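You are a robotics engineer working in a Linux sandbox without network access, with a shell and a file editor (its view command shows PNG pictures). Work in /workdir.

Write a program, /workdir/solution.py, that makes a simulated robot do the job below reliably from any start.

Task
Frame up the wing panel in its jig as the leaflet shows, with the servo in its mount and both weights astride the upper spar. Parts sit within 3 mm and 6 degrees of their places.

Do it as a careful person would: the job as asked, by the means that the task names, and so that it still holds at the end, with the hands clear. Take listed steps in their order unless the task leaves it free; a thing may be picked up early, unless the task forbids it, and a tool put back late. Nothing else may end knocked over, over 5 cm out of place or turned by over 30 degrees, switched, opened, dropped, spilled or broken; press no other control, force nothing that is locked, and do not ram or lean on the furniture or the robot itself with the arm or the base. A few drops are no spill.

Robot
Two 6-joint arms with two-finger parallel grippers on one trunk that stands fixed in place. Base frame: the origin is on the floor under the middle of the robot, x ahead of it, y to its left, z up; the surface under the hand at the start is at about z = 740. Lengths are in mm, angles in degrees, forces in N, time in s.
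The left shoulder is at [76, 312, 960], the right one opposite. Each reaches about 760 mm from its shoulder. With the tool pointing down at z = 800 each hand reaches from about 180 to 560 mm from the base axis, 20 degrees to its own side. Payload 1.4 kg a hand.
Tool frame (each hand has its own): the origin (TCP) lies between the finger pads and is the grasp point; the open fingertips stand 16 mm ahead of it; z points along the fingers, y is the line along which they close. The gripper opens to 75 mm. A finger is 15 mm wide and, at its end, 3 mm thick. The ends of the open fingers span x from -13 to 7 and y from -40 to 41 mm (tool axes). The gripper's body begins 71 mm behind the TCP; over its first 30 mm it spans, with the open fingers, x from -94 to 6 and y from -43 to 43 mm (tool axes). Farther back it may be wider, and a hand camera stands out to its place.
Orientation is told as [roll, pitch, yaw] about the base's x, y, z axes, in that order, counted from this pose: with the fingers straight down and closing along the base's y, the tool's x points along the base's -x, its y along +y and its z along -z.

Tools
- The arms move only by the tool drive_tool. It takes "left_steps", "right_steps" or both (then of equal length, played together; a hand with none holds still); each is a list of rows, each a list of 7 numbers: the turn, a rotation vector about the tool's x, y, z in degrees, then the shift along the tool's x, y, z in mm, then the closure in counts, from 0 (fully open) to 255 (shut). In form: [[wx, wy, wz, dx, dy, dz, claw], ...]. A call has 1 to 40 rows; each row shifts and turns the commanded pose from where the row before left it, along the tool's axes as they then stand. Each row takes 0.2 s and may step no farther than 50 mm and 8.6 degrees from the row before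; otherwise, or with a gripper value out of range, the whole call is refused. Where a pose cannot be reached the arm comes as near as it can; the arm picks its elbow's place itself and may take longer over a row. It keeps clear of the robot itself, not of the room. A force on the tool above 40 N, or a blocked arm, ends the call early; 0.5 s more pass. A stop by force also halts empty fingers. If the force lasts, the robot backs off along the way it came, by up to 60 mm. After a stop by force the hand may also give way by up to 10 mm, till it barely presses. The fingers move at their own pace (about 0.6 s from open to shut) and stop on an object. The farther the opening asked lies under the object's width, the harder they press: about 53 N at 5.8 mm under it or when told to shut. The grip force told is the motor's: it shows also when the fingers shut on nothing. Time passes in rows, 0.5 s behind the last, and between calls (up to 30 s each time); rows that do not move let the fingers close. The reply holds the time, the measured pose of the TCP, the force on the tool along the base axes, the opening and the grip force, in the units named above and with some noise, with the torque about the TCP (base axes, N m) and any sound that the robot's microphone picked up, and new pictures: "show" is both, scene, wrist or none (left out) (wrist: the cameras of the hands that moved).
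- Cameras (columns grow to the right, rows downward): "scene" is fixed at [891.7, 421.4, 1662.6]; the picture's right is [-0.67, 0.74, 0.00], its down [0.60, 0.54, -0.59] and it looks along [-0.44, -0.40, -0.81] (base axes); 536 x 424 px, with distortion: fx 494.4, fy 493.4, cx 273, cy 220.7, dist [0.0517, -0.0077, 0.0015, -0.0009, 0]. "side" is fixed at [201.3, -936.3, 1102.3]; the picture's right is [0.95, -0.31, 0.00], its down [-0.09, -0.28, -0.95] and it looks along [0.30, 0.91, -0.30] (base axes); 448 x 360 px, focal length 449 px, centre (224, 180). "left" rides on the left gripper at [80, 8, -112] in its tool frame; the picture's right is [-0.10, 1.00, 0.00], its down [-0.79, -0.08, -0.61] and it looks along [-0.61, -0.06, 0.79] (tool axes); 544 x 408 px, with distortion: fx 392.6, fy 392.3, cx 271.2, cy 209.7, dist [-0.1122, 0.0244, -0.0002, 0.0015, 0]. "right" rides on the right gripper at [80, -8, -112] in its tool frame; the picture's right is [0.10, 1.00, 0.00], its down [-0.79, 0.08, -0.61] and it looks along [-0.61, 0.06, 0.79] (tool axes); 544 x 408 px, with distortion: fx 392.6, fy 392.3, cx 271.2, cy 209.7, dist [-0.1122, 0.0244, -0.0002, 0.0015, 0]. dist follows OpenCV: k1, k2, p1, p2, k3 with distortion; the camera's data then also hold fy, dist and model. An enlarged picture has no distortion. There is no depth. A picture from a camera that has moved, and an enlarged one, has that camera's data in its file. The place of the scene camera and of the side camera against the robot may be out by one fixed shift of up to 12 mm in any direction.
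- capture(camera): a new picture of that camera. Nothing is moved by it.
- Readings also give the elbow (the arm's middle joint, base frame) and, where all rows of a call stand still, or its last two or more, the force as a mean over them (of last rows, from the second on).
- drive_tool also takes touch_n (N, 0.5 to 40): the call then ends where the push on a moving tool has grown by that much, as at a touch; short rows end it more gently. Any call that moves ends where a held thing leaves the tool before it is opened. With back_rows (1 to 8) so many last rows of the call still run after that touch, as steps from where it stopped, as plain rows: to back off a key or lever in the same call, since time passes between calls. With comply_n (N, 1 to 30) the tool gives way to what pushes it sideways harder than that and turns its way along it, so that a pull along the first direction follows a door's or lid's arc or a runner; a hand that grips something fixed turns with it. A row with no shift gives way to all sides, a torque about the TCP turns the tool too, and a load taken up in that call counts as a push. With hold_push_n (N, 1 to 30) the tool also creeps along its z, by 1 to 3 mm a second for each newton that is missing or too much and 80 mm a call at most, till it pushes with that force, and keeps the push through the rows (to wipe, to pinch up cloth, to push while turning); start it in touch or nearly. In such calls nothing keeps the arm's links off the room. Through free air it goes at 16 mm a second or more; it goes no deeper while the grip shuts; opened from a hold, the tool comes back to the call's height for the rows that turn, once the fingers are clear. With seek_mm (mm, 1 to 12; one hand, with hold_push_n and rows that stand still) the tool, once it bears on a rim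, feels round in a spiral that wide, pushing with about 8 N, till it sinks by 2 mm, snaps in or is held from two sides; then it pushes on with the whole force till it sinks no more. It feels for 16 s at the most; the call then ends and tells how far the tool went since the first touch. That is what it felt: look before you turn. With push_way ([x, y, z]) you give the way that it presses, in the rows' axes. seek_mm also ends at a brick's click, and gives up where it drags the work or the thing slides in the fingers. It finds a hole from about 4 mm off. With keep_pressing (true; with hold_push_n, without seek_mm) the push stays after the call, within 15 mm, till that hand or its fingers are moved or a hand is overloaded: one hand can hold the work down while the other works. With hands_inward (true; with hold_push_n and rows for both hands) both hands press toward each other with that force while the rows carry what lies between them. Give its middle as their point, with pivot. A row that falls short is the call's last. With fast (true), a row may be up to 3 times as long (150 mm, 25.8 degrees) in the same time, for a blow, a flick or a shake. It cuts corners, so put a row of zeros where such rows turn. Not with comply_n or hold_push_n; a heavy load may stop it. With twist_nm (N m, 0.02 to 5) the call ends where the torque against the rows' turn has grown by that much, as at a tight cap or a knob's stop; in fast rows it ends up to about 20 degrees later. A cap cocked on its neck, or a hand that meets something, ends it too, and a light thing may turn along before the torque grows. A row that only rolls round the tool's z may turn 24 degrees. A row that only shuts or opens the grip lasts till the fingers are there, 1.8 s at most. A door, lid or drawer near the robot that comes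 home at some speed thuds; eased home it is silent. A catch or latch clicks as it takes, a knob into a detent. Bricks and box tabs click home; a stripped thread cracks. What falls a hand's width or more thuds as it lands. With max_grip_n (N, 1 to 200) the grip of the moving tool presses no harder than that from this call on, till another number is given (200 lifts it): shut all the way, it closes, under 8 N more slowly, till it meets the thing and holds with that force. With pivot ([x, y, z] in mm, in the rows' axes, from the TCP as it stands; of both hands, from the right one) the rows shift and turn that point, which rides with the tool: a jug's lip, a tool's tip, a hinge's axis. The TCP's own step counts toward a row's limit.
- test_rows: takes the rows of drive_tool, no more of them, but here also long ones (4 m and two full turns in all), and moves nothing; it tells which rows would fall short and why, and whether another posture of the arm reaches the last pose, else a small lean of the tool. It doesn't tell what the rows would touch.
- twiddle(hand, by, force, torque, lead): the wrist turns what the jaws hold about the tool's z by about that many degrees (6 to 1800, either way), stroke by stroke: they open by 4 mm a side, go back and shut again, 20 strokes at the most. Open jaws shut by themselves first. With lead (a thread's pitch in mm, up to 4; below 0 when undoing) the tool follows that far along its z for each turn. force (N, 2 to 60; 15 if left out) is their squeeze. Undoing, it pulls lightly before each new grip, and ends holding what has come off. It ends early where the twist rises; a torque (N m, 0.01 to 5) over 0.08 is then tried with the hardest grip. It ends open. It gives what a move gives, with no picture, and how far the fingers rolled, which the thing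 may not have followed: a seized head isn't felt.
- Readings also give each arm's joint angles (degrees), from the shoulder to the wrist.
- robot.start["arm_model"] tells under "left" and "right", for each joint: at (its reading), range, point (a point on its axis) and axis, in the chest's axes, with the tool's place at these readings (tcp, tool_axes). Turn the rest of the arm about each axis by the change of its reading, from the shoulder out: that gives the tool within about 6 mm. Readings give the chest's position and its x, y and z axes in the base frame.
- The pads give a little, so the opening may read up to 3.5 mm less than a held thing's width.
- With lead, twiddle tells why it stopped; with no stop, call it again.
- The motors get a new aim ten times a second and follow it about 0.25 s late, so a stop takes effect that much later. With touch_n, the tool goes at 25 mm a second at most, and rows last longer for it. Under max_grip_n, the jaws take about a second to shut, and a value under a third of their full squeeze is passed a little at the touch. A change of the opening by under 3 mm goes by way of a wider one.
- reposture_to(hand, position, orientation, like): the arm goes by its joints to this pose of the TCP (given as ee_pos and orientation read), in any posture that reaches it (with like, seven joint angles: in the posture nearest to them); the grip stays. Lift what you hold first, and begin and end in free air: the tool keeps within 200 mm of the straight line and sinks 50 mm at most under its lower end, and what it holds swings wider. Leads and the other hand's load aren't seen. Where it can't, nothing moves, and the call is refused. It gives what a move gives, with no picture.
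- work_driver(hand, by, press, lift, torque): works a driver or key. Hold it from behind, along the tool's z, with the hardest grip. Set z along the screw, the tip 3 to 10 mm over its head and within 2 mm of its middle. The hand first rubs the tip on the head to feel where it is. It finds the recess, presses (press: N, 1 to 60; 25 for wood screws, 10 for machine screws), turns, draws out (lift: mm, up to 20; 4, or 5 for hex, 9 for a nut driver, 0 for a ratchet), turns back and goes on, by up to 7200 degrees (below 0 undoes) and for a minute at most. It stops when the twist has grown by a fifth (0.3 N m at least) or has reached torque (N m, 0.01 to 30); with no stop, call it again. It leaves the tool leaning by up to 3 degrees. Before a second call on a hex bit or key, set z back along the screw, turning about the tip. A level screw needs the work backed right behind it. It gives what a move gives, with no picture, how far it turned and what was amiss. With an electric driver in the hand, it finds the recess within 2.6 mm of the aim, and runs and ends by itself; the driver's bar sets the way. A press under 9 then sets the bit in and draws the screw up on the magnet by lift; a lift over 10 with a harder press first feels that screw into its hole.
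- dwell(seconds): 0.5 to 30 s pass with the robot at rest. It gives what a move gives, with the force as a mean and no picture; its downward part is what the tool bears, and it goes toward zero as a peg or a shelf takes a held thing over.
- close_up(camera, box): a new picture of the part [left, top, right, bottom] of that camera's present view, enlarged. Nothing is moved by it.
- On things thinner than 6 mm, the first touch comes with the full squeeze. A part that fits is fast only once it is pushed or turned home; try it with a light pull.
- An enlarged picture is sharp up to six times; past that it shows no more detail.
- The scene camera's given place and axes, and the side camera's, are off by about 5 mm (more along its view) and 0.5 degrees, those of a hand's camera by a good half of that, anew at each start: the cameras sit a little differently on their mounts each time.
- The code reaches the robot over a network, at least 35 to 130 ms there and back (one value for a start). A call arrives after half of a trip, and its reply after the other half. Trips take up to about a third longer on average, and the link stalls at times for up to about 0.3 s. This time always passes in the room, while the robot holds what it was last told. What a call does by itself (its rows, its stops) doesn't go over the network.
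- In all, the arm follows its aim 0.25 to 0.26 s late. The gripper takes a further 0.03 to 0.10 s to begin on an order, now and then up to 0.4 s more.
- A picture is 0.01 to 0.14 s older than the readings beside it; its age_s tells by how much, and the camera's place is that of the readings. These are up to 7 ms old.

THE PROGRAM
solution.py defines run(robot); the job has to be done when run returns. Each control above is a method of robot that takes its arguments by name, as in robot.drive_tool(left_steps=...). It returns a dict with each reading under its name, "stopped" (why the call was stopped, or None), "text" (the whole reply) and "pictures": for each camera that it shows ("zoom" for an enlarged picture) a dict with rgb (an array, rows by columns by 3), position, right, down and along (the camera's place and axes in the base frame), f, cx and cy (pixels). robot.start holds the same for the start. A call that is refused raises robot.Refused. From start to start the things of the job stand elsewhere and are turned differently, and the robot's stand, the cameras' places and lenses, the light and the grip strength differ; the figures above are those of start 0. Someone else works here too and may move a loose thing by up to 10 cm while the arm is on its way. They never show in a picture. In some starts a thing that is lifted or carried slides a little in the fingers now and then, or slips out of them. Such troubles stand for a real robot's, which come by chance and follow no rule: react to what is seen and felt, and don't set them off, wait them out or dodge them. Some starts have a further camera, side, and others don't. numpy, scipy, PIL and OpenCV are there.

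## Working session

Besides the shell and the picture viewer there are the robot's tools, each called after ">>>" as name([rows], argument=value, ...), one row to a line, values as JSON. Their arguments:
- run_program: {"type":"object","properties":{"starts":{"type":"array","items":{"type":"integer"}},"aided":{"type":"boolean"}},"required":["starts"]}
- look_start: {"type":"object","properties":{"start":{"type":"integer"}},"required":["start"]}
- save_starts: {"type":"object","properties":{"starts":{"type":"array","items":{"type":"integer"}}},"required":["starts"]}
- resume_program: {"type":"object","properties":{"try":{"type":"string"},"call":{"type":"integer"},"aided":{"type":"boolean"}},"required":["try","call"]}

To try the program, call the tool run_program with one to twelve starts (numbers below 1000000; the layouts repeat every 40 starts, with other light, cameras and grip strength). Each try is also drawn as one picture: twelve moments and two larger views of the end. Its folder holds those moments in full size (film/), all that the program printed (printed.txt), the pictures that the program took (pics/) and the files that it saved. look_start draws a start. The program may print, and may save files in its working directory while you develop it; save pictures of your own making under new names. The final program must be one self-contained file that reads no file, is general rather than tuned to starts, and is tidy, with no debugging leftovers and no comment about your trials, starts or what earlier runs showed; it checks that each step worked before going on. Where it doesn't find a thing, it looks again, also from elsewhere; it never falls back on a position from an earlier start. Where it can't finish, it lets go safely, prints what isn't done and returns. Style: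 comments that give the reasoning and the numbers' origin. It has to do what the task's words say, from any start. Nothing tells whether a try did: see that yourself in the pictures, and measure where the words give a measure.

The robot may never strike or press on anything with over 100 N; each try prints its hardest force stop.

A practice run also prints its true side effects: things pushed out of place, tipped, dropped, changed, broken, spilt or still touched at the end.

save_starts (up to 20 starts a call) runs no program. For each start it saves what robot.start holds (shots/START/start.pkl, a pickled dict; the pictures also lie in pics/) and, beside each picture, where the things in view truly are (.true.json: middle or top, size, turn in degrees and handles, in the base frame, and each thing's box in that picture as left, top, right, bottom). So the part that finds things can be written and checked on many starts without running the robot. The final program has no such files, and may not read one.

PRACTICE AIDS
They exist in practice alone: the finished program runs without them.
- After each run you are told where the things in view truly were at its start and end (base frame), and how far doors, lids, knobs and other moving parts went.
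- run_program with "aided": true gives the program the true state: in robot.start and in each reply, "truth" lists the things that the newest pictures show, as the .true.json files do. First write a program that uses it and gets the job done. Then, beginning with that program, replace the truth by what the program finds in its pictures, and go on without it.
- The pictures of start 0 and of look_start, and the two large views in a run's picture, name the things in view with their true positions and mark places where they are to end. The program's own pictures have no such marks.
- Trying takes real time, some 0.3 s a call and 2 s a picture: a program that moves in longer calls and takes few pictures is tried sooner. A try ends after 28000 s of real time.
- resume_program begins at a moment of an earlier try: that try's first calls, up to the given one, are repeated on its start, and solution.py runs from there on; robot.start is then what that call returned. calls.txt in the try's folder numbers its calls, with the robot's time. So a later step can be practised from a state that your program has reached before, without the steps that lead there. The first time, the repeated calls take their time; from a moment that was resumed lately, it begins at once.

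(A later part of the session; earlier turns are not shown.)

```bash
cd /workdir; cat src/90_job.py; cat dev/hook.py dev/build.py dev/rl.py 
```

```text
# ======================================================================================
# The job, in the leaflet's order.
# ======================================================================================

def rib_steps(kind, slots):
    """Far slots come first, so that the near ones are still free for handing a rib from one arm to the other."""
    return [(f'{kind.name} in slot {slot}', kind, Place(at(0, SLOTS[slot - 1], 0), 11)) for slot in slots]


STEPS = [('lower spar', SPRUCE_SPAR, Place(at(SPAR_X, 0, 0), 9)),
         *rib_steps(BROWN_RIB, (1, 2)), *rib_steps(ORANGE_RIB, (6, 5)), *rib_steps(BALSA_RIB, (9, 8, 7, 4, 3)),
         # Its rounded nose finds the stops, so it is aimed a little toward them.
         ('leading edge', LEADING_EDGE, Place(at(-82, 0, 0), 16)),
         ('trailing edge', TRAILING_EDGE, Place(at(88.5, 0, 0), 11)),
         ('front carbon spar', CARBON_SPAR, Place(at(CARBON_X[0], 0, NOTCH_FLOORS[CARBON_X[0]]), 10.5)),
         ('rear carbon spar', CARBON_SPAR, Place(at(CARBON_X[1], 0, NOTCH_FLOORS[CARBON_X[1]]), 10)),
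         ('upper spar', SPRUCE_SPAR, Place(at(SPAR_X, 0, NOTCH_FLOORS[SPAR_X]), 11)),
         ('servo mount', MOUNT, Place(at(RECESS_X, -19, 10), 12.5)),
         ('servo', SERVO, Place(at(RECESS_X, -19, 5.7), 18.5)),
         ('weight by the root', WEIGHT, Place(at(SPAR_X, 95, 18), 13)),
         ('weight by the tip', WEIGHT, Place(at(SPAR_X, -133, 18), 13))]
# The trailing edge is first laid on the ribs' tails, where it tips to their slope.
ON_TAILS = Place(at(54, 0, rib_height(41)), 6, False, at(53.5, 0, rib_height(53.5), pitch=15.5))


class Job(Handler):
    def push_out(self, thing):
        """Pushes the trailing edge down the ribs' tails until it drops in between them and the stops.

        Its place lies too far out for an upright tool, and nothing there would guide it in from above.
        """
        start = apply(thing.T, thing.kind.corners)[:, 0].min() - 6
        for arm, y, lean in [(arm, y, lean) for lean in (-30, -40) for y in (-19, 19) for arm in self.arms[::-1]]:
            # The open fingers stand in two gaps between ribs and push with their far corners.
            first, last = (at(x, y, 10.5, pitch=lean) @ pose(TOOL_DOWN) @ at(6.5) @ inv(FINGERTIP) for x in (start, 78))
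            if arm.ease(last) > 3:
                self.take_turn(arm).travel(shifted(first, 30 * UP), 73)
                self.look(arm)
                arm.slide(shifted(first, 27 * UP))
                arm.slide(first)
                self.look(arm)
                arm.slide(first)
                arm.slide(last, 1.5, free=False)
                arm.slide(shifted(last, (-10, 0, 3)), free=False)
                arm.back_off()
                thing.T = at(88.5, 0, 0)
                return arm
        raise Missing('no hand reaches the trailing edge\'s place')

    def make_room(self, thing):
        """For a part that no hand can grip: moves a loose neighbour aside, or else has the part looked at afresh."""
        for other in self.things:
            if (isinstance(other.kind, Block) and other is not thing and other.T is not None and not other.placed
                    and np.linalg.norm(other.middle() - thing.middle()) < 70):
                for place in self.on_mat(other, other.kind.RESTS[:1])[:1]:
                    if self.plan(other, place).grasp is not None:
                        return self.advance(other, place)
        thing.lose()
        raise Trouble(f'no hand can grip the {thing.kind.name} as it seems to lie')

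    def advance(self, thing, place):
        """One move of a part toward its place."""
        if thing.holder is None:
            if thing.T is None:
                self.find(thing)
            if isinstance(thing.kind, Block):      # its neighbours must be known before the fingers go down
                for other in self.things:
                    if other.T is None and isinstance(other.kind, Block):
                        self.find(other)
            if thing.kind is TRAILING_EDGE and np.linalg.norm((thing.T[:3, 3] - (65, 0, 10)) / (30, 3, 12)) < 1:
                return self.check(self.push_out(thing), thing, place)
            move = self.plan(thing, ON_TAILS if thing.kind is TRAILING_EDGE else place)
            if move.grasp is None:
                return self.make_room(thing)
            self.pick(thing, move)
        arm = thing.holder
        for target in arm.move.place, arm.move.origin:     # if it will not go in, it goes back for a new grasp
            if self.put(arm, target):
                arm.back_off()
                if target.tipped is not None:
                    target, thing.T = Place(target.tipped, target.rise, False), target.tipped
                return self.check(arm, thing, target)
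        raise Trouble(f'the {thing.kind.name} does not sit down')

    def recover(self, keep=None):
        """Lifts the hands.  A part that is still between the fingers is set down, unless it is the one to keep."""
        for arm in self.arms:
            thing = arm.load
            if thing is not None and not arm.move.grasp.fits(arm.opening):
                print(f'the {thing.kind.name} has left the fingers')
                thing.lose(*[end.T for end in (arm.move.place, arm.move.origin) if gap(end.T, thing.where())[0] < 60])
            try:
                if not arm.parked:
                    arm.slide(arm.raised(arm.tool()), 5)
                if arm.load not in (None, keep):
                    self.give_back(arm)
            except Trouble as trouble:
                print(trouble)

    def fitted(self, kind, place):
        return next((thing for thing in self.things if thing.kind is kind and thing.placed and place.holds(thing)), None)

    def undone(self):
        return [(name, kind, place) for name, kind, place in STEPS if not self.fitted(kind, place)]

    def is_pinned(self, thing):
        """Whether something lies on the part, and would be torn out with it."""
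        return self.relief(thing.middle(), thing).clearance(apply(thing.T, thing.kind.surface), -2) < -5

    def install(self, kind, place):
        spare = [thing for thing in self.things if thing.kind is kind and not thing.placed]
        thing = min(spare, key=lambda t: 1e4 if t.T is None else np.linalg.norm(t.T[:3, 3] - place.T[:3, 3]))
        for _ in range(12):
            if thing.T is not None and thing.holder is None:
                thing.placed = place.holds(thing)
                if thing.placed:
                    return
                if gap(thing.T, place.T)[0] < 10 and self.is_pinned(thing):
                    break
            keep = thing if thing.holder is None else None       # one more try with the same grasp, not two
            try:
                self.advance(thing, place)
            except Missing:
                raise
            except Trouble as trouble:
                print(trouble)
                self.recover(keep)
        raise Missing(f'the {kind.name} would not go in')

    def review(self):
        """Looks once more at every part that is in, since later work or someone else may have shifted it."""
        for _, kind, place in STEPS:
            thing = self.fitted(kind, place)
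            if thing is not None and not self.is_pinned(thing):
                arm = self.right if place.T[1, 3] > 0 else self.left
                self.other(arm).park()
                self.check(arm, thing, place)
                thing.placed = thing.T is not None and place.holds(thing)

    def build(self):
        self.find_jig()
        self.take_stock()
        for _ in range(3):
            for _, kind, place in self.undone():
                self.install(kind, place)
            self.review()
            if not self.undone():
                return

    def withdraw(self):
        """Sets down what is held and takes the hands clear."""
        for _ in range(3):
            try:
                for arm in self.arms:
                    if arm.load is not None:
                        self.recover()
                    arm.park()
            except Trouble as trouble:
                print(trouble)


def run(robot):
    job = Job(robot)
    try:
        job.build()
    except (Trouble, robot.Refused) as trouble:
        print(trouble)
    finally:
        job.withdraw()
    undone = [name for name, _, _ in job.undone()]
    print('Not done: ' + ', '.join(undone) if undone else 'The panel is framed up.')

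# ---------------- development hook (not in the final program) ----------------
import pickle, base64, os, traceback, zlib, time as _time, builtins
np.set_printoptions(precision=1, suppress=True, linewidth=200)
KINDS = {k.name: k for k in KIT}
class Dev:
    calls = 0; t = 0.; truth = {}; log = None; job = None; last = None; pics = 0; replies = []
def log(*a):
    if Dev.log is not None:
        Dev.log.write('%4d %6.1f/%.0f ' % (Dev.calls, Dev.t, _time.time() - Dev.t0) + ' '.join(str(x) for x in a) + '\n'); Dev.log.flush()
def print(*a):
    log('PRINT', *a); builtins.print('[%d]' % Dev.calls, *a)
def fmt(T):
    if T is None: return 'None'
    return '(%.1f %.1f %.1f|%.1f %.1f %.1f)' % (*T[:3, 3], *Rotation.from_matrix(T[:3, :3]).as_euler('xyz', degrees=True))
def ftool(T): return fmt(T @ pose(TOOL_DOWN))
class Proxy:
    def __init__(s, r): s._r = r; s.start = r.start; s.Refused = r.Refused
    def __getattr__(s, name):
        f = getattr(s._r, name)
        def call(**k):
            Dev.calls += 1
            r = f(**k); Dev.t = r.get('t', Dev.t); Dev.last = r
            if 'truth' in r and r.get('pictures'): Dev.truth = r['truth']
            if r.get('pictures'): Dev.pics += 1
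            Dev.replies.append((Dev.calls, name, k, {a: b for a, b in r.items() if a not in ('pictures',)}))
            if r.get('stopped'): log('STOPPED', r['stopped'])
            extra = [l for l in r.get('text', '').split('\n') if any(w in l.lower() for w in ('sound', 'heard', 'thud', 'click', 'slid', 'short'))]
            if extra: log('TEXT', extra)
            return r
        return call
def dump(job):
    d = dict(cal=dict(job.calibration.__dict__), calls=Dev.calls, job={k: v for k, v in job.__dict__.items() if k not in ('calibration', 'arms', 'left', 'right', 'things', 'robot', 'find_jig', 'take_stock')})
    idx = lambda t: None if t is None else [i for i, o in enumerate(job.things) if o is t][0]
    d['arms'] = [dict({k: v for k, v in a.__dict__.items() if k not in ('robot', 'calibration', 'chain', 'load', 'lens', 'cell', 'move')}, move=a.move and (a.move.grasp.tool, a.move.grasp.width), chain=dict(a.chain.__dict__), load=idx(a.load),
                      lens=dict(a.lens, rgb=a.lens['rgb'].shape)) for a in job.arms]
    d['things'] = [dict({k: v for k, v in t.__dict__.items() if isinstance(v, (np.ndarray, int, float, bool, np.bool_, type(None), str, list))}, kind=t.kind.name, holder=t.holder and t.holder.side) for t in job.things]
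    return pickle.dumps(d)
def restore(blob, robot):
    d = pickle.loads(blob); job = object.__new__(_Job); job.__dict__.update(d['job']); job.robot = robot
    job.calibration = Calibration.__new__(Calibration); job.calibration.__dict__.update(d['cal'])
    job.arms = []
    for a in d['arms']:
        arm = Arm.__new__(Arm); arm.__dict__.update(a); arm.robot, arm.calibration = robot, job.calibration
        arm.chain = Chain.__new__(Chain); arm.chain.__dict__.update(a['chain']); arm.lens = dict(a['lens'], rgb=np.zeros(a['lens']['rgb'], np.uint8)); job.arms.append(arm)
        if arm.__dict__.get('move'): arm.move = Move(); arm.move.grasp = Grasp(*a['move'], 0)
    job.left, job.right = job.arms; job.things = []
    for t in d['things']:
        th = Thing(KINDS[t['kind']]); th.__dict__.update(t); th.kind = KINDS[t['kind']]; th.holder = t['holder'] and getattr(job, t['holder']); job.things.append(th)
    for arm in job.arms: arm.load = None if arm.load is None else job.things[arm.load]
    Dev.calls = d['calls']
    return job
def save_overlay(view, sightings, tag):
    if Dev.log is None: return
    im = cv2.resize(view.rgb.astype(np.uint8), None, fx=1.5, fy=1.5, interpolation=cv2.INTER_CUBIC)[..., ::-1].copy()
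    for s in sightings:
        if hasattr(s, 'edges'):
            for p, f in zip(view.project(s.edges.points), s.found):
                cv2.circle(im, tuple(np.round(((p + .5) * 1.5 - .5) * 8).astype(int)), 7, (0, 255, 0) if f else (0, 0, 255), -1, cv2.LINE_AA, 3)
    cv2.putText(im, '%d %s' % (Dev.calls, tag), (5, 22), 0, .7, (0, 255, 255), 2)
    Dev.files['%04d_%s.jpg' % (Dev.calls, tag.replace(' ', '_'))] = cv2.imencode('.jpg', im, [1, 85])[1].tobytes()
def truth_of(thing):
    """True middle minus estimated middle, in the jig frame."""
    things = Dev.truth.get('things', []) if isinstance(Dev.truth, dict) else Dev.truth
    if not things or thing.T is None or Dev.true_jig is None: return ''
    word = thing.kind.name.split()[0]
    c = [t for t in things if word in t['name'] and 'centre' in t]
    if not c: return ''
    m = thing.middle(); t = min(c, key=lambda t: np.linalg.norm(np.array(t['centre']) - Dev.true_jig - m))
    return 'TRUE %s yaw %s tilt %s off %s' % (np.array(t['centre']) - Dev.true_jig, t['yaw'], t['tilt'], np.array(t['centre']) - Dev.true_jig - m)
def wrap(cls, name, after, before=None):
    f = getattr(cls, name)
    def g(self, *a, **k):
        if before: before(self, *a, **k)
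        r = f(self, *a, **k)
        if after: after(r, self, *a, **k)
        return r
    setattr(cls, name, g)
_likelier, _track = likelier, track
def likelier(a, b):
    Dev.sighting = _likelier(a, b); Dev.alt = '[%.0f|%.0f]' % (a.merit(), b.merit()); return Dev.sighting
Dev.tracks = []
def track(*a, **k):
    s = Dev.sighting = _track(*a, **k); Dev.alt = ''; Dev.tracks = Dev.tracks[-60:] + [s]; return s
def _shot(r, self, arm, *a, **k):
    Dev.tracks = []; Dev.before = self.T.copy()
    if Dev.job is not None and Dev.log is not None:
        p = Dev.last['pictures']['zoom']
        Dev.files['%04d.snap' % Dev.calls] = pickle.dumps(dict(job=dump(Dev.job), side=arm.side, truth=Dev.truth, picture=dict(p, rgb=cv2.imencode('.png', p['rgb'])[1].tobytes())))
wrap(Shot, '__init__', _shot)
def _jig(r, self, shot):
    s = max(Dev.tracks, key=Sighting.merit) if Dev.tracks else Sighting(None, None)
    d = to_twist(inv(Dev.before) @ shot.T); tip = apply(inv(shot.arm.camera_mount()), (0, 0, 16))
    log('  look', shot.arm.side[0], 'jig', r, '%.2f %d' % (s.share, s.count), 'tipshift', apply(shot.T, tip) - apply(Dev.before, tip), 'tool', ftool(shot.arm.tool()))
    Dev.jig_sighting = s
    if not r: save_overlay(shot.view, [s], 'nojig')
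wrap(Cell, 'learn_from_jig', _jig)
wrap(Cell, 'learn_from_fingers', lambda r, self, arm: log('  fingers', arm.side, r, '%.2f %d' % (Dev.tracks[-1].share, Dev.tracks[-1].count), self.calibration.part(arm.side, Calibration.MOUNT) / [DEG, DEG, DEG, 1, 1, 1]))
def _loc(r, self, shot, thing, *a, **k):
    s = Dev.sighting; log('  locate', shot.arm.side[0], thing.kind.name, r, '%.2f %d' % (s.share, s.count), Dev.alt, fmt(thing.T), truth_of(thing)); save_overlay(shot.view, [s, Dev.jig_sighting], 'loc')
wrap(Cell, 'locate', _loc); wrap(Cell, 'locate_at', _loc)
def _load(r, self, shot, th, *a):
    s = Dev.sighting; t = to_twist(inv(FINGERTIP) @ th.T @ inv(Dev.held) @ FINGERTIP) / [DEG, DEG, DEG, 1, 1, 1]
    log('  load', 'own' if shot.arm is th.holder else 'side', r, '%.2f %d' % (s.share, s.count), Dev.alt, fmt(th.where()), 'slid', t[[0, 2, 4]] if shot.arm is th.holder else t[[1, 3, 5]], truth_of(th)); save_overlay(shot.view, [s, Dev.jig_sighting], 'load')
wrap(Cell, 'sight_load', _load, lambda self, shot, th, *a: setattr(Dev, 'held', th.T))
def _ident(r, self, shot, thing, near):
    s = max(Dev.tracks[1:] or Dev.tracks or [Sighting(None, None)], key=Sighting.merit)
    log('  identify', thing.kind.name, 'margin %.2f' % r[1], '%.2f %d' % (s.share, s.count), fmt(r[0]), truth_of(Thing(thing.kind, r[0]))); save_overlay(shot.view, [s], 'ident')
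wrap(Finder, 'identify', _ident, lambda *a, **k: setattr(Dev, 'tracks', []))
wrap(Finder, 'survey', lambda r, self, *a, **k: log('  leads', [(l[0], l[1][:2].round().tolist(), round(l[2])) for l in self.leads]))
def _play(r, self, aims, claw=None, **k):
    log('  play', self.side[0], len(aims), 'tool', ftool(self.tool()), 'w %.1f' % self.opening, 'F', np.array(Dev.last[self.side + '_ft_force']), ('held ' + fmt(self.load.where())) if self.load else '', 'lead', np.round(self.aimed - self.q, 2).tolist(), np.round(self.leads, 2).tolist())
wrap(Arm, 'play', _play)
def _plan(m, self, thing, place):
    if m.grasp is None: return log(' PLAN none', thing.kind.name, fmt(thing.T))
    t = m.grasp.tool @ FINGERTIP
    log(' PLAN', thing.kind.name, m.arm.side, 'tip', t[:3, 3], 'from', ftool(thing.T @ m.grasp.tool), 'to', ftool(m.place.T @ m.grasp.tool), 'cost %.1f' % m.cost, 'final', any(gap(m.place.T, w.T)[0] < .1 for w in place.ways(thing.kind)), 'open', m.opening, m.parting)
wrap(Planner, 'plan', _plan)
for _n in 'pick put line_up nudge is_home let_go check push_out recover find make_room review give_back withdraw'.split():
    if hasattr(Job, _n): wrap(Job, _n, (lambda n: lambda r, *a, **k: isinstance(r, (bool, np.bool_)) and log(' ', n, '->', r))(_n), (lambda n: lambda *a, **k: log(' ' + n.upper()))(_n))
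def _stock(r, self):
    for t in self.things: log('  stock', t.kind.name, fmt(t.T), truth_of(t))
wrap(Finder, 'take_stock', _stock)
class Halt(BaseException): pass
def _before_install(self, *a, **k):
    n = sum(t.placed for t in self.things)
    Dev.files['step%02d.state' % n] = dump(self)
    log('STEP', n, STEPS[n][0] if n < len(STEPS) else '', 'pics', Dev.pics)
    if n >= STOP_AT: raise Halt
wrap(Job, 'install', None, _before_install)
_run, _Job = run, Job
def run(robot):
    global Job
    Dev.log = open('log.txt', 'w'); Dev.files = {}; Dev.true_jig = None; Dev.replies = []; Dev.calls = Dev.pics = 0; Dev.job = None
    robot = Proxy(robot); t0 = Dev.t0 = _time.time()
    Dev.truth = robot.start.get('truth', [])
    things = Dev.truth.get('things', []) if isinstance(Dev.truth, dict) else Dev.truth
    if RESUME:
        blob, Dev.true_jig = pickle.loads(zlib.decompress(base64.b64decode(RESUME)))
    else:
        ribs = [t['centre'] for t in things if 'rib' in t['name']]
        if len(ribs) == 9: Dev.true_jig = np.array([ribs[0][0] - 35, min(r[1] for r in ribs) - 201, 766])
    Dev.files['true_jig'] = Dev.true_jig
    def make(robot):
        Dev.job = restore(blob, robot) if RESUME else _Job(robot)
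        if RESUME:
            Dev.job.find_jig = Dev.job.take_stock = lambda: None
        return Dev.job
    class JobMaker:
        def __new__(cls, robot=None): return make(robot) if robot is not None else object.__new__(_Job)
    Job = JobMaker
    try:
        _run(robot)
    except Halt:
        print('halted')
    except Exception:
        log(traceback.format_exc()); print('CRASH', traceback.format_exc()[-200:])
    finally:
        Job = _Job
        builtins.print('calls %d pics %d t %.0f real %.0f' % (Dev.calls, Dev.pics, Dev.t, _time.time() - t0))
        Dev.files['replies'] = Dev.replies
        pickle.dump(Dev.files, open('files.pkl', 'wb'))
"""build.py [final] | [stop=K] [resume=runs/NNN_startS:K]"""
import sys, glob, pickle, base64, zlib
o=dict(a.split('=') if '=' in a else (a,1) for a in sys.argv[1:])
src=''.join(open(f).read() for f in sorted(glob.glob('/workdir/src/*.py')))
if 'final' not in o:
    res=''
    if 'resume' in o:
        d,k=o['resume'].split(':'); F=pickle.load(open(d+'/files.pkl','rb')); blob=F['step%02d.state'%int(k)]
        res=base64.b64encode(zlib.compress(pickle.dumps((blob,F['true_jig'])))).decode(); print('resume at call',pickle.loads(blob)['calls'])
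    src+='\nSTOP_AT=%d\nRESUME=%r\n'%(int(o.get('stop',99)),res)+open('/workdir/dev/hook.py').read()
    if 'extra' in o: src+=open(o['extra']).read()
open('/workdir/solution.py','w').write(src); compile(src,'s','exec')
exec(open('/workdir/dev/dv.py').read())
STOP_AT=99;RESUME=''
_p=print
exec(compile(open('/workdir/dev/hook.py').read(),'hook','exec'),globals())
print=_p
np.set_printoptions(precision=2,suppress=True,linewidth=190)
_F={}
def files(run):
    if run not in _F: _F[run]=pickle.load(open('/workdir/runs/'+run+'/files.pkl','rb'))
    return _F[run]
def snap(run,c):
    d=pickle.loads(files(run)['%04d.snap'%c]); job=restore(d['job'],None); p=d['picture']; p['rgb']=cv2.imdecode(np.frombuffer(p['rgb'],np.uint8),1)
    shot=Shot.__new__(Shot); shot.arm=getattr(job,d['side']); shot.view=View(p); shot.refresh(); Dev.before=shot.T; Dev.truth=d['truth']; Dev.true_jig=files(run)['true_jig']; Dev.tracks=[]
    return job,shot
def moves(run,side,state='step00.state'):
    """(call, rows of joint aims, q before, q after)"""
    F=files(run); k=sorted(k for k in F if k.endswith('.state'))[0]; job=restore(F[k],None); arm=getattr(job,side); first=Dev.calls; T=arm.aim; q=arm.q; a=arm.aimed; out=[]
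    for c,name,k,r in F['replies']:
        if c>first and name=='drive_tool' and side+'_steps' in k:
            aims=[a]
            for row in k[side+'_steps']:
                T=T@from_twist(np.r_[np.array(row[:3])*DEG,row[3:6]]); a=arm.chain.solve(T,a)[0]; aims.append(a)
            read=at(*r[side+'_ee_pos'],*r[side+'_orientation'])@pose(TOOL_DOWN); q1=arm.chain.solve(read,np.array(r[side+'_joint angles'])[JOINTS])[0]
            out.append((c,np.array(aims),q,q1)); q=q1
    return out
```

```bash
cd /workdir; cat dev/ov.py dev/crop.py dev/lg.sh dev/sm.sh; cat dev/dv.py; dev/lg.sh 026_start41 480 700 'identify|PLAN|PRINT|leads|FIND|locate' | cut -c1-200 | head -50
```

```text
"""ov.py RUN call [call...]  -> pics/m.png with the overlays (or raw pictures) of these calls"""
import sys, pickle, cv2, numpy as np, glob
d='/workdir/runs/'+sys.argv[1]; F=pickle.load(open(d+'/files.pkl','rb')); ims=[]
for c in sys.argv[2:]:
    raw=c.endswith('r'); c=int(c.rstrip('r'))
    k=[] if raw else [k for k in F if k.startswith('%04d_'%c)]
    if k: ims.append(cv2.imdecode(np.frombuffer(F[k[-1]],np.uint8),1))
    else:
        im=cv2.imdecode(np.frombuffer(pickle.loads(F['%04d.snap'%c])['picture']['rgb'],np.uint8),1)[...,::-1]
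        im=cv2.resize(im,None,fx=1.5,fy=1.5,interpolation=cv2.INTER_CUBIC); cv2.putText(im,str(c),(5,22),0,.7,(0,255,255),2); ims.append(im)
cols=1 if len(ims)==1 else 2 if len(ims)<=4 else 3
if len(ims)>4: ims=[cv2.resize(i,None,fx=2/3,fy=2/3,interpolation=cv2.INTER_AREA) for i in ims]
h=max(i.shape[0] for i in ims);w=max(i.shape[1] for i in ims)
W=np.zeros((h*((len(ims)+cols-1)//cols),w*cols,3),np.uint8)
for k,i in enumerate(ims): W[h*(k//cols):h*(k//cols)+i.shape[0],w*(k%cols):w*(k%cols)+i.shape[1]]=i
cv2.imwrite('/workdir/pics/m.png',W)
"""crop.py RUN x0 y0 x1 y1 scale call... (coordinates in the 1.5x overlay)"""
import sys, pickle, cv2, numpy as np
F=pickle.load(open('/workdir/runs/'+sys.argv[1]+'/files.pkl','rb')); x0,y0,x1,y1=map(int,sys.argv[2:6]); sc=float(sys.argv[6]); ims=[]
for c in sys.argv[7:]:
    raw=c.endswith('r'); c=int(c.rstrip('r'))
    k=[] if raw else [k for k in F if k.startswith('%04d_'%c)]
    if k: im=cv2.imdecode(np.frombuffer(F[k[-1]],np.uint8),1)
    else:
        im=cv2.imdecode(np.frombuffer(pickle.loads(F['%04d.snap'%c])['picture']['rgb'],np.uint8),1)[...,::-1]
        im=cv2.resize(im,None,fx=1.5,fy=1.5,interpolation=cv2.INTER_CUBIC)
    im=cv2.resize(im[y0:y1,x0:x1],None,fx=sc,fy=sc,interpolation=cv2.INTER_CUBIC); cv2.putText(im,str(c),(5,22),0,.7,(0,255,255),2); ims.append(im)
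cv2.imwrite('/workdir/pics/m.png',np.hstack(ims))
#!/bin/bash
# lg.sh RUN FROM TO [grep pattern]
awk -v a=$2 -v b=$3 '$1>=a && $1<=b' /workdir/runs/$1/log.txt | grep -E "${4:-.}" | sed -E 's/^ *([0-9]+) +[0-9.\/]+ +/\1 /; s/ lead .*//; s/-0\.0/0/g; s/ +/ /g; s/\[ /[/g; s/ yaw / y/; s/ tilt / t/; s/tool \([^)]*\) (w [0-9.]+) (F \[[^]]*\]) held/\1 \2 held/; s/(look . jig [A-Za-z]+ [0-9.]+ [0-9]+ tipshift \[[^]]*\]).*/\1/; s/True/T/; s/ jig T//; s/tipshift //' | cut -c1-190
#!/bin/bash
# sm.sh RUNNO : one line per start
for d in /workdir/runs/$1*; do echo -n "== ${d##*/}: "; awk '$0 ~ /STEP|is_home -> False|PRINT|TEXT|put -> False|FIND/' $d/log.txt | sed -E 's/^ *([0-9]+) +[0-9.\/]+ +/\1 /; s/ pics.*//; s/is_home -> False/NH/; s/STEP ([0-9]+).*/S\1/; s/PRINT //; s/stopped short: stopped in row [0-9]+ \([a-z ]*\)//; s/; the commanded.*//; s/\(the readings.*//; s/Not done.*/NOT DONE/' | cut -c1-90 | tr '\n' ';' | sed -E 's/[0-9]+ S([0-9]+);/&/g'; echo; done
import numpy as np, cv2, pickle, glob, json, time, os, sys
np.set_printoptions(precision=2,suppress=True,linewidth=170)
for f in sorted(glob.glob('/workdir/src/*.py')): exec(compile(open(f).read(),f,'exec'),globals())
def overlay(view,edges_list,scale=2):
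    im=cv2.resize(view.rgb.astype(np.uint8),None,fx=scale,fy=scale,interpolation=cv2.INTER_CUBIC)[...,::-1].copy()
    for s in edges_list:
        if not hasattr(s,'edges'): continue
        e=s.edges; P=view.project(e.points)
        for p,f in zip(P,s.found):
            cv2.circle(im,tuple(np.round(((p+.5)*scale-.5)*8).astype(int)),8,(0,255,0) if f else (0,0,255),-1,cv2.LINE_AA,3)
    return im
def sheet(ims,cols,out='/workdir/pics/m.png',scale=1):
    if scale!=1: ims=[cv2.resize(i,None,fx=scale,fy=scale,interpolation=cv2.INTER_AREA) for i in ims]
    h=max(i.shape[0] for i in ims);w=max(i.shape[1] for i in ims)
    W=np.zeros((h*((len(ims)+cols-1)//cols),w*cols,3),np.uint8)
    for k,i in enumerate(ims): W[h*(k//cols):h*(k//cols)+i.shape[0],w*(k%cols):w*(k%cols)+i.shape[1]]=i
    cv2.imwrite(out,W)
class Fake:
    def __init__(s,n): s.start=pickle.load(open(f'/workdir/shots/{n}/start.pkl','rb'))
480 leads [('wood', [-9.0, -519.0], 104), ('wood', [105.0, -493.0], 923), ('dark', [-13.0, -426.0], 141), ('wood', [-59.0, -637.0], 237), ('wood', [-82.0, -534.0], 62), ('wood', [-64.0, -668
482 leads [('wood', [-9.0, -519.0], 104), ('wood', [105.0, -493.0], 923), ('dark', [-13.0, -426.0], 141), ('wood', [-59.0, -637.0], 237), ('wood', [-82.0, -534.0], 62), ('wood', [-64.0, -668
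486 leads [('wood', [-9.0, -519.0], 104), ('wood', [105.0, -493.0], 923), ('dark', [-13.0, -426.0], 141), ('wood', [-59.0, -637.0], 237), ('wood', [-82.0, -534.0], 62), ('wood', [-64.0, -668
488 identify weight margin 0.00 0.00 0 None 
493 identify weight margin 0.25 0.85 121 (-214.7 37.7 -6.7|-90.7 -23.3 17.5) 
493 PLAN mount left tip [-0. -0.3 6.1] from (-139.0 337.4 6.6|-0.4 -20.5 68.3) to (-150.0 -8.5 6.6|0.0 -20.0 -90.0) cost 1.8 final False open 48 48
496 locate l mount T 0.99 102 [101|102] (-137.2 344.3 -13.8|-0.3 0.4 157.8) TRUE [-137. 344. -9.] y68.0 t0 off [0.2 -0.3 -0.7]
498 locate l mount T 0.98 102 [100|100] (-137.2 344.3 -14.0|-0.2 0.1 158.1) TRUE [-137. 344. -9.] y68.0 t0 off [0.2 -0.3 -0.5]
500 locate l mount T 0.98 104 [102|102] (-137.4 344.1 -14.0|-0.2 0.1 157.9) TRUE [-137. 344. -9.] y68.0 t0 off [0.4 -0. -0.5]
512 locate r mount T 0.98 95 [2|93] (-153.5 -15.3 -14.5|0 0.1 0.1) TRUE [-154. -16. -9.] y-90.0 t0 off [-0.5 -0.7 -0. ]
514 locate l mount False 0.55 77 [15|14] (-153.5 -15.3 -14.5|0 0.1 0.1) TRUE [-154. -16. -9.] y-90.0 t0 off [-0.5 -0.7 -0. ]
516 locate l mount T 0.92 128 [117|98] (-152.6 -15.9 -14.6|0.2 0.1 0.3) TRUE [-154. -16. -9.] y-90.0 t0 off [-1.4 -0.1 0.1]
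516 PLAN mount right tip [0. 0.2 6. ] from (-152.6 -20.1 6.9|0.1 -10.2 90.3) to (5.0 -23.1 31.5|0.0 -10.0 90.0) cost 4.5 final T open 48 37
521 locate r mount T 0.93 113 [104|109] (-153.6 -13.2 -14.1|0.9 1.1 0.5) TRUE [-154. -16. -9.] y-90.0 t0 off [-0.5 -2.7 -0.4]
523 locate r mount T 0.93 102 [94|94] (-153.3 -13.2 -14.1|0.7 0.1 0.2) TRUE [-154. -16. -9.] y-90.0 t0 off [-0.7 -2.7 -0.4]
540 locate l mount T 0.77 71 [50|49] (4.2 -19.1 9.9|-0.1 0.1 -1.3) TRUE [4. -19. 15.] y-90.0 t0 off [-0.2 0.1 -0.4]
540 PLAN servo right tip [-0. -0.4 18.6] from (-179.6 187.7 19.5|-0.1 -15.2 159.1) to (5.0 -13.8 39.3|0.0 -15.0 -90.0) cost 6.1 final T open 28 28
542 locate r servo T 0.88 65 [56|55] (-187.5 190.2 -13.6|-1.3 0.8 -110.8) TRUE [0. 0. 14.] y-90.0 t0 off [187.3 -190. 14.2]
544 locate r servo T 0.86 65 [54|44] (-187.2 189.9 -13.8|-1.3 0.6 -111.4) TRUE [0. 0. 14.] y-90.0 t0 off [187. -189.7 14.4]
596 locate l servo T 0.79 139 [101|88] (-187.6 187.4 -13.7|-0.5 -0.7 -112.1) TRUE [1. 0. 14.] y-90.0 t0 off [188.4 -187.5 14.3]
599 locate r servo T 0.76 77 [53|46] (-186.1 186.9 -14.7|-1.2 0.7 -111.1) TRUE [1. 0. 14.] y-90.0 t0 off [186.9 -186.7 15.3]
599 PLAN servo right tip [0. 0. 18.5] from (-187.0 186.8 19.8|0.7 1.2 -21.0) to (5.0 -20.5 40.2|0.0 0.0 90.0) cost 2.8 final T open 28 28
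601 locate r servo T 0.75 51 [34|32] (-185.7 188.2 -14.0|-0.7 0.9 -110.9) TRUE [1. 0. 14.] y-90.0 t0 off [186.6 -187.9 14.6]
603 locate r servo T 0.76 62 [42|31] (-185.8 188.5 -14.2|-0.3 0.6 -110.9) TRUE [1. 0. 14.] y-90.0 t0 off [186.8 -188.4 14.8]
631 locate l servo T 0.78 60 [43|26] (4.0 -18.7 5.3|-0.2 -0.7 1.1) TRUE [4. -18. 15.] y-90.0 t0 off [0.2 0.6 -3.7]
631 PLAN weight left tip [-0. -1. 12.2] from (-93.2 252.2 12.7|-0.1 -19.8 -46.4) to (-25.0 100.9 44.7|0.0 -20.0 -90.0) cost 1.0 final T open 52 52
635 locate l weight T 0.99 77 [76|69] (-88.7 247.9 -13.8|-0.8 0.2 43.2) 
637 locate l weight T 0.98 88 [86|86] (-88.8 247.7 -13.9|-0.6 0.2 43.4) 
639 locate l weight T 0.98 90 [88|88] (-88.8 247.8 -13.9|-0.6 0.2 43.2) 
653 locate r weight T 0.94 74 [69|72] (-26.4 94.0 17.5|0.6 -0.4 -0.6) 
653 PLAN none weight (-214.7 37.7 -6.7|-90.7 -23.3 17.5)
653 PRINT no hand can grip the weight as it seems to lie
654 FIND
656 leads []
658 leads []
660 leads []
662 leads []
664 leads []
666 leads []
670 leads [('brass', [-223.0, 56.0], 1038)]
672 identify weight margin 0.00 0.00 0 None 
677 identify weight margin 0.00 0.56 76 None 
681 leads []
685 leads []
687 leads [('brass', [-212.0, 75.0], 65)]
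691 leads [('brass', [-212.0, 75.0], 65)]
693 leads [('brass', [-212.0, 75.0], 65)]
697 leads [('brass', [-212.0, 75.0], 65)]
699 leads [('brass', [-212.0, 75.0], 65)]
```

```bash
cd /workdir; dev/lg.sh 026_start51 370 480 'identify|PLAN|PRINT|leads|FIND|locate' | cut -c1-200 | head -30; dev/lg.sh 026_start50 400 470 'identify|PLAN|PRINT|leads|FIND|locate' | cut -c1-260 | head -40
```

```text
372 locate l spruce spar T 0.92 163 [149|151] (-26.2 -0.9 19.9|0 0.6 180.0) TRUE [-26. -1. 24.] y90.0 t0 off [0.3 -0.1 0.1]
372 FIND
375 leads [('brass', [-236.0, 141.0], 874), ('brass', [-73.0, 433.0], 1668), ('red', [-212.0, 10.0], 1186), ('dark', [-94.0, 233.0], 588)]
377 identify mount margin 0.00 0.58 99 None 
379 identify mount margin 0.99 0.92 175 (-207.3 8.8 -17.7|-24.8 -6.0 78.1) TRUE [-209. 9. -12.] y-15.0 t26 off [0.6 0.2 0.7]
379 FIND
381 identify servo margin 1.28 0.85 148 (-94.5 232.6 -14.0|0.6 0.4 162.1) TRUE [-1. 0. 14.] y-90.0 t0 off [93.5 -232.8 14.6]
381 FIND
386 identify weight margin 0.43 0.98 162 (-75.8 424.3 -13.9|0.5 -0.2 35.2) 
386 FIND
388 identify weight margin 0.32 0.76 126 (-227.6 142.2 -13.0|-88.8 0.3 64.3) 
388 PLAN mount right tip [0. 10.6 6.2] from (-217.0 9.1 -0.7|6.2 15.1 -10.3) to (-146.1 11.1 9.0|0.0 23.0 135.0) cost 5.6 final False open 48 48
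393 locate r mount T 0.74 67 [44|47] (-208.0 9.9 -17.6|-24.2 -7.0 78.5) TRUE [-209. 9. -12.] y-15.0 t26 off [1.4 -0.7 0.6]
395 locate r mount T 0.71 79 [46|41] (-207.4 9.4 -17.0|-24.8 -7.5 78.7) TRUE [-209. 9. -12.] y-15.0 t26 off [0.8 -0.2 0.1]
406 locate l mount T 0.99 149 [148|136] (-149.6 15.3 -14.2|0.1 0.1 -134.7) TRUE [-150. 16. -9.] y135.0 t0 off [-0.4 0.7 -0.3]
406 PLAN mount right tip [0. 0.2 6. ] from (-152.5 18.2 7.3|0.1 -10.1 -44.8) to (5.0 -23.1 31.5|0.0 -10.0 90.0) cost 4.5 final T open 48 37
409 locate r mount T 0.96 104 [100|89] (-148.9 16.7 -13.4|0.6 1.6 -134.8) TRUE [-150. 16. -9.] y135.0 t0 off [-0.9 -0.6 -1.1]
411 locate r mount T 0.91 96 [87|77] (-149.0 16.6 -13.9|-0.1 0.4 -134.9) TRUE [-150. 16. -9.] y135.0 t0 off [-1. -0.6 -0.6]
427 locate l mount T 0.77 68 [48|49] (5.6 -18.5 10.1|-0.2 0.3 -0.6) TRUE [6. -19. 15.] y-90.0 t0 off [0.4 -0.5 -0.6]
427 PLAN servo right tip [-0. -0.4 18.6] from (-96.2 228.1 19.7|-0.4 -14.4 72.2) to (5.0 -13.8 39.3|0.0 -15.0 -90.0) cost 7.0 final T open 28 28
429 locate r servo T 0.89 91 [80|63] (-94.5 232.6 -13.9|-0.6 -0.6 163.0) TRUE [1. 0. 14.] y-90.0 t0 off [95.4 -232.4 14.5]
431 locate r servo T 0.84 66 [53|55] (-94.4 232.9 -13.9|-1.3 -0.3 163.1) TRUE [1. 0. 14.] y-90.0 t0 off [95.4 -232.6 14.5]
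456 locate l servo T 0.76 58 [40|41] (3.6 -19.7 5.5|0.0 -0.6 0.7) TRUE [4. -19. 15.] y-90.0 t0 off [0.5 0.7 -3.9]
456 PLAN none weight (-227.6 142.2 -13.0|-88.8 0.3 64.3)
456 PRINT no hand can grip the weight as it seems to lie
457 FIND
459 leads []
459 PRINT no hand can look at [-309. 148. -14.]
461 leads [('brass', [-238.0, 152.0], 161)]
463 leads [('brass', [-238.0, 152.0], 161), ('brass', [-236.0, 142.0], 849)]
401 leads [('red', [-193.0, 306.0], 175), ('dark', [-191.0, -76.0], 153), ('brass', [-80.0, 261.0], 1412), ('red', [-193.0, 304.0], 86), ('brass', [-81.0, 256.0], 1390), ('dark', [-184.0, -7
403 leads [('red', [-193.0, 306.0], 175), ('dark', [-191.0, -76.0], 153), ('brass', [-80.0, 261.0], 1412), ('red', [-193.0, 304.0], 86), ('brass', [-81.0, 256.0], 1390), ('dark', [-184.0, -7
405 leads [('red', [-193.0, 306.0], 175), ('dark', [-191.0, -76.0], 153), ('brass', [-80.0, 261.0], 1412), ('red', [-193.0, 304.0], 86), ('brass', [-81.0, 256.0], 1390), ('dark', [-184.0, -7
407 leads [('red', [-193.0, 306.0], 175), ('dark', [-191.0, -76.0], 153), ('brass', [-80.0, 261.0], 1412), ('red', [-193.0, 304.0], 86), ('brass', [-81.0, 256.0], 1390), ('dark', [-184.0, -7
412 leads [('red', [-193.0, 306.0], 175), ('dark', [-191.0, -76.0], 153), ('brass', [-80.0, 261.0], 1412), ('red', [-193.0, 304.0], 86), ('brass', [-81.0, 256.0], 1390), ('dark', [-184.0, -7
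416 leads [('red', [-193.0, 306.0], 175), ('dark', [-191.0, -76.0], 153), ('brass', [-80.0, 261.0], 1412), ('red', [-193.0, 304.0], 86), ('brass', [-81.0, 256.0], 1390), ('dark', [-184.0, -7
418 leads [('red', [-193.0, 306.0], 175), ('dark', [-191.0, -76.0], 153), ('brass', [-80.0, 261.0], 1412), ('red', [-193.0, 304.0], 86), ('brass', [-81.0, 256.0], 1390), ('dark', [-184.0, -7
422 leads [('red', [-193.0, 306.0], 175), ('dark', [-191.0, -76.0], 153), ('brass', [-80.0, 261.0], 1412), ('red', [-193.0, 304.0], 86), ('brass', [-81.0, 256.0], 1390), ('dark', [-184.0, -7
424 leads [('red', [-193.0, 306.0], 175), ('dark', [-191.0, -76.0], 153), ('brass', [-80.0, 261.0], 1412), ('red', [-193.0, 304.0], 86), ('brass', [-81.0, 256.0], 1390), ('dark', [-184.0, -7
426 identify mount margin 1.05 0.91 148 (-204.6 300.0 -16.9|-2.0 33.1 175.8) TRUE [-207. 302. -12.] y87.0 t34 off [0.6 2. 0.3]
426 FIND
430 identify servo margin 0.00 0.28 31 None 
432 identify servo margin 0.00 0.00 0 None 
436 identify servo margin 0.00 0.34 31 None 
438 identify servo margin 0.00 0.43 21 None 
442 identify servo margin 0.00 0.25 32 None 
444 identify servo margin 0.00 0.00 0 None 
446 identify servo margin 0.00 0.00 0 None 
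448 identify servo margin 0.00 0.00 0 None 
453 identify servo margin 0.00 0.33 31 None 
455 identify servo margin 0.00 0.36 30 None 
459 identify servo margin 0.00 0.26 38 None 
461 identify servo margin 0.00 0.08 6 None 
463 identify servo margin 0.00 0.59 53 None 
465 identify servo margin 0.00 0.42 63 None 
467 identify servo margin 0.00 0.00 0 None 
469 identify servo margin 0.00 0.00 0 None 
```

```bash
cd /workdir; python3 dev/ov.py 026_start41 488 493 672 677; cp pics/m.png pics/m1.png; python3 dev/ov.py 026_start51 388 388r 375 463; cp pics/m.png pics/m2.png; python3 dev/ov.py 026_start50 401 430 432 436 438 442
```

```text
(no output)
```

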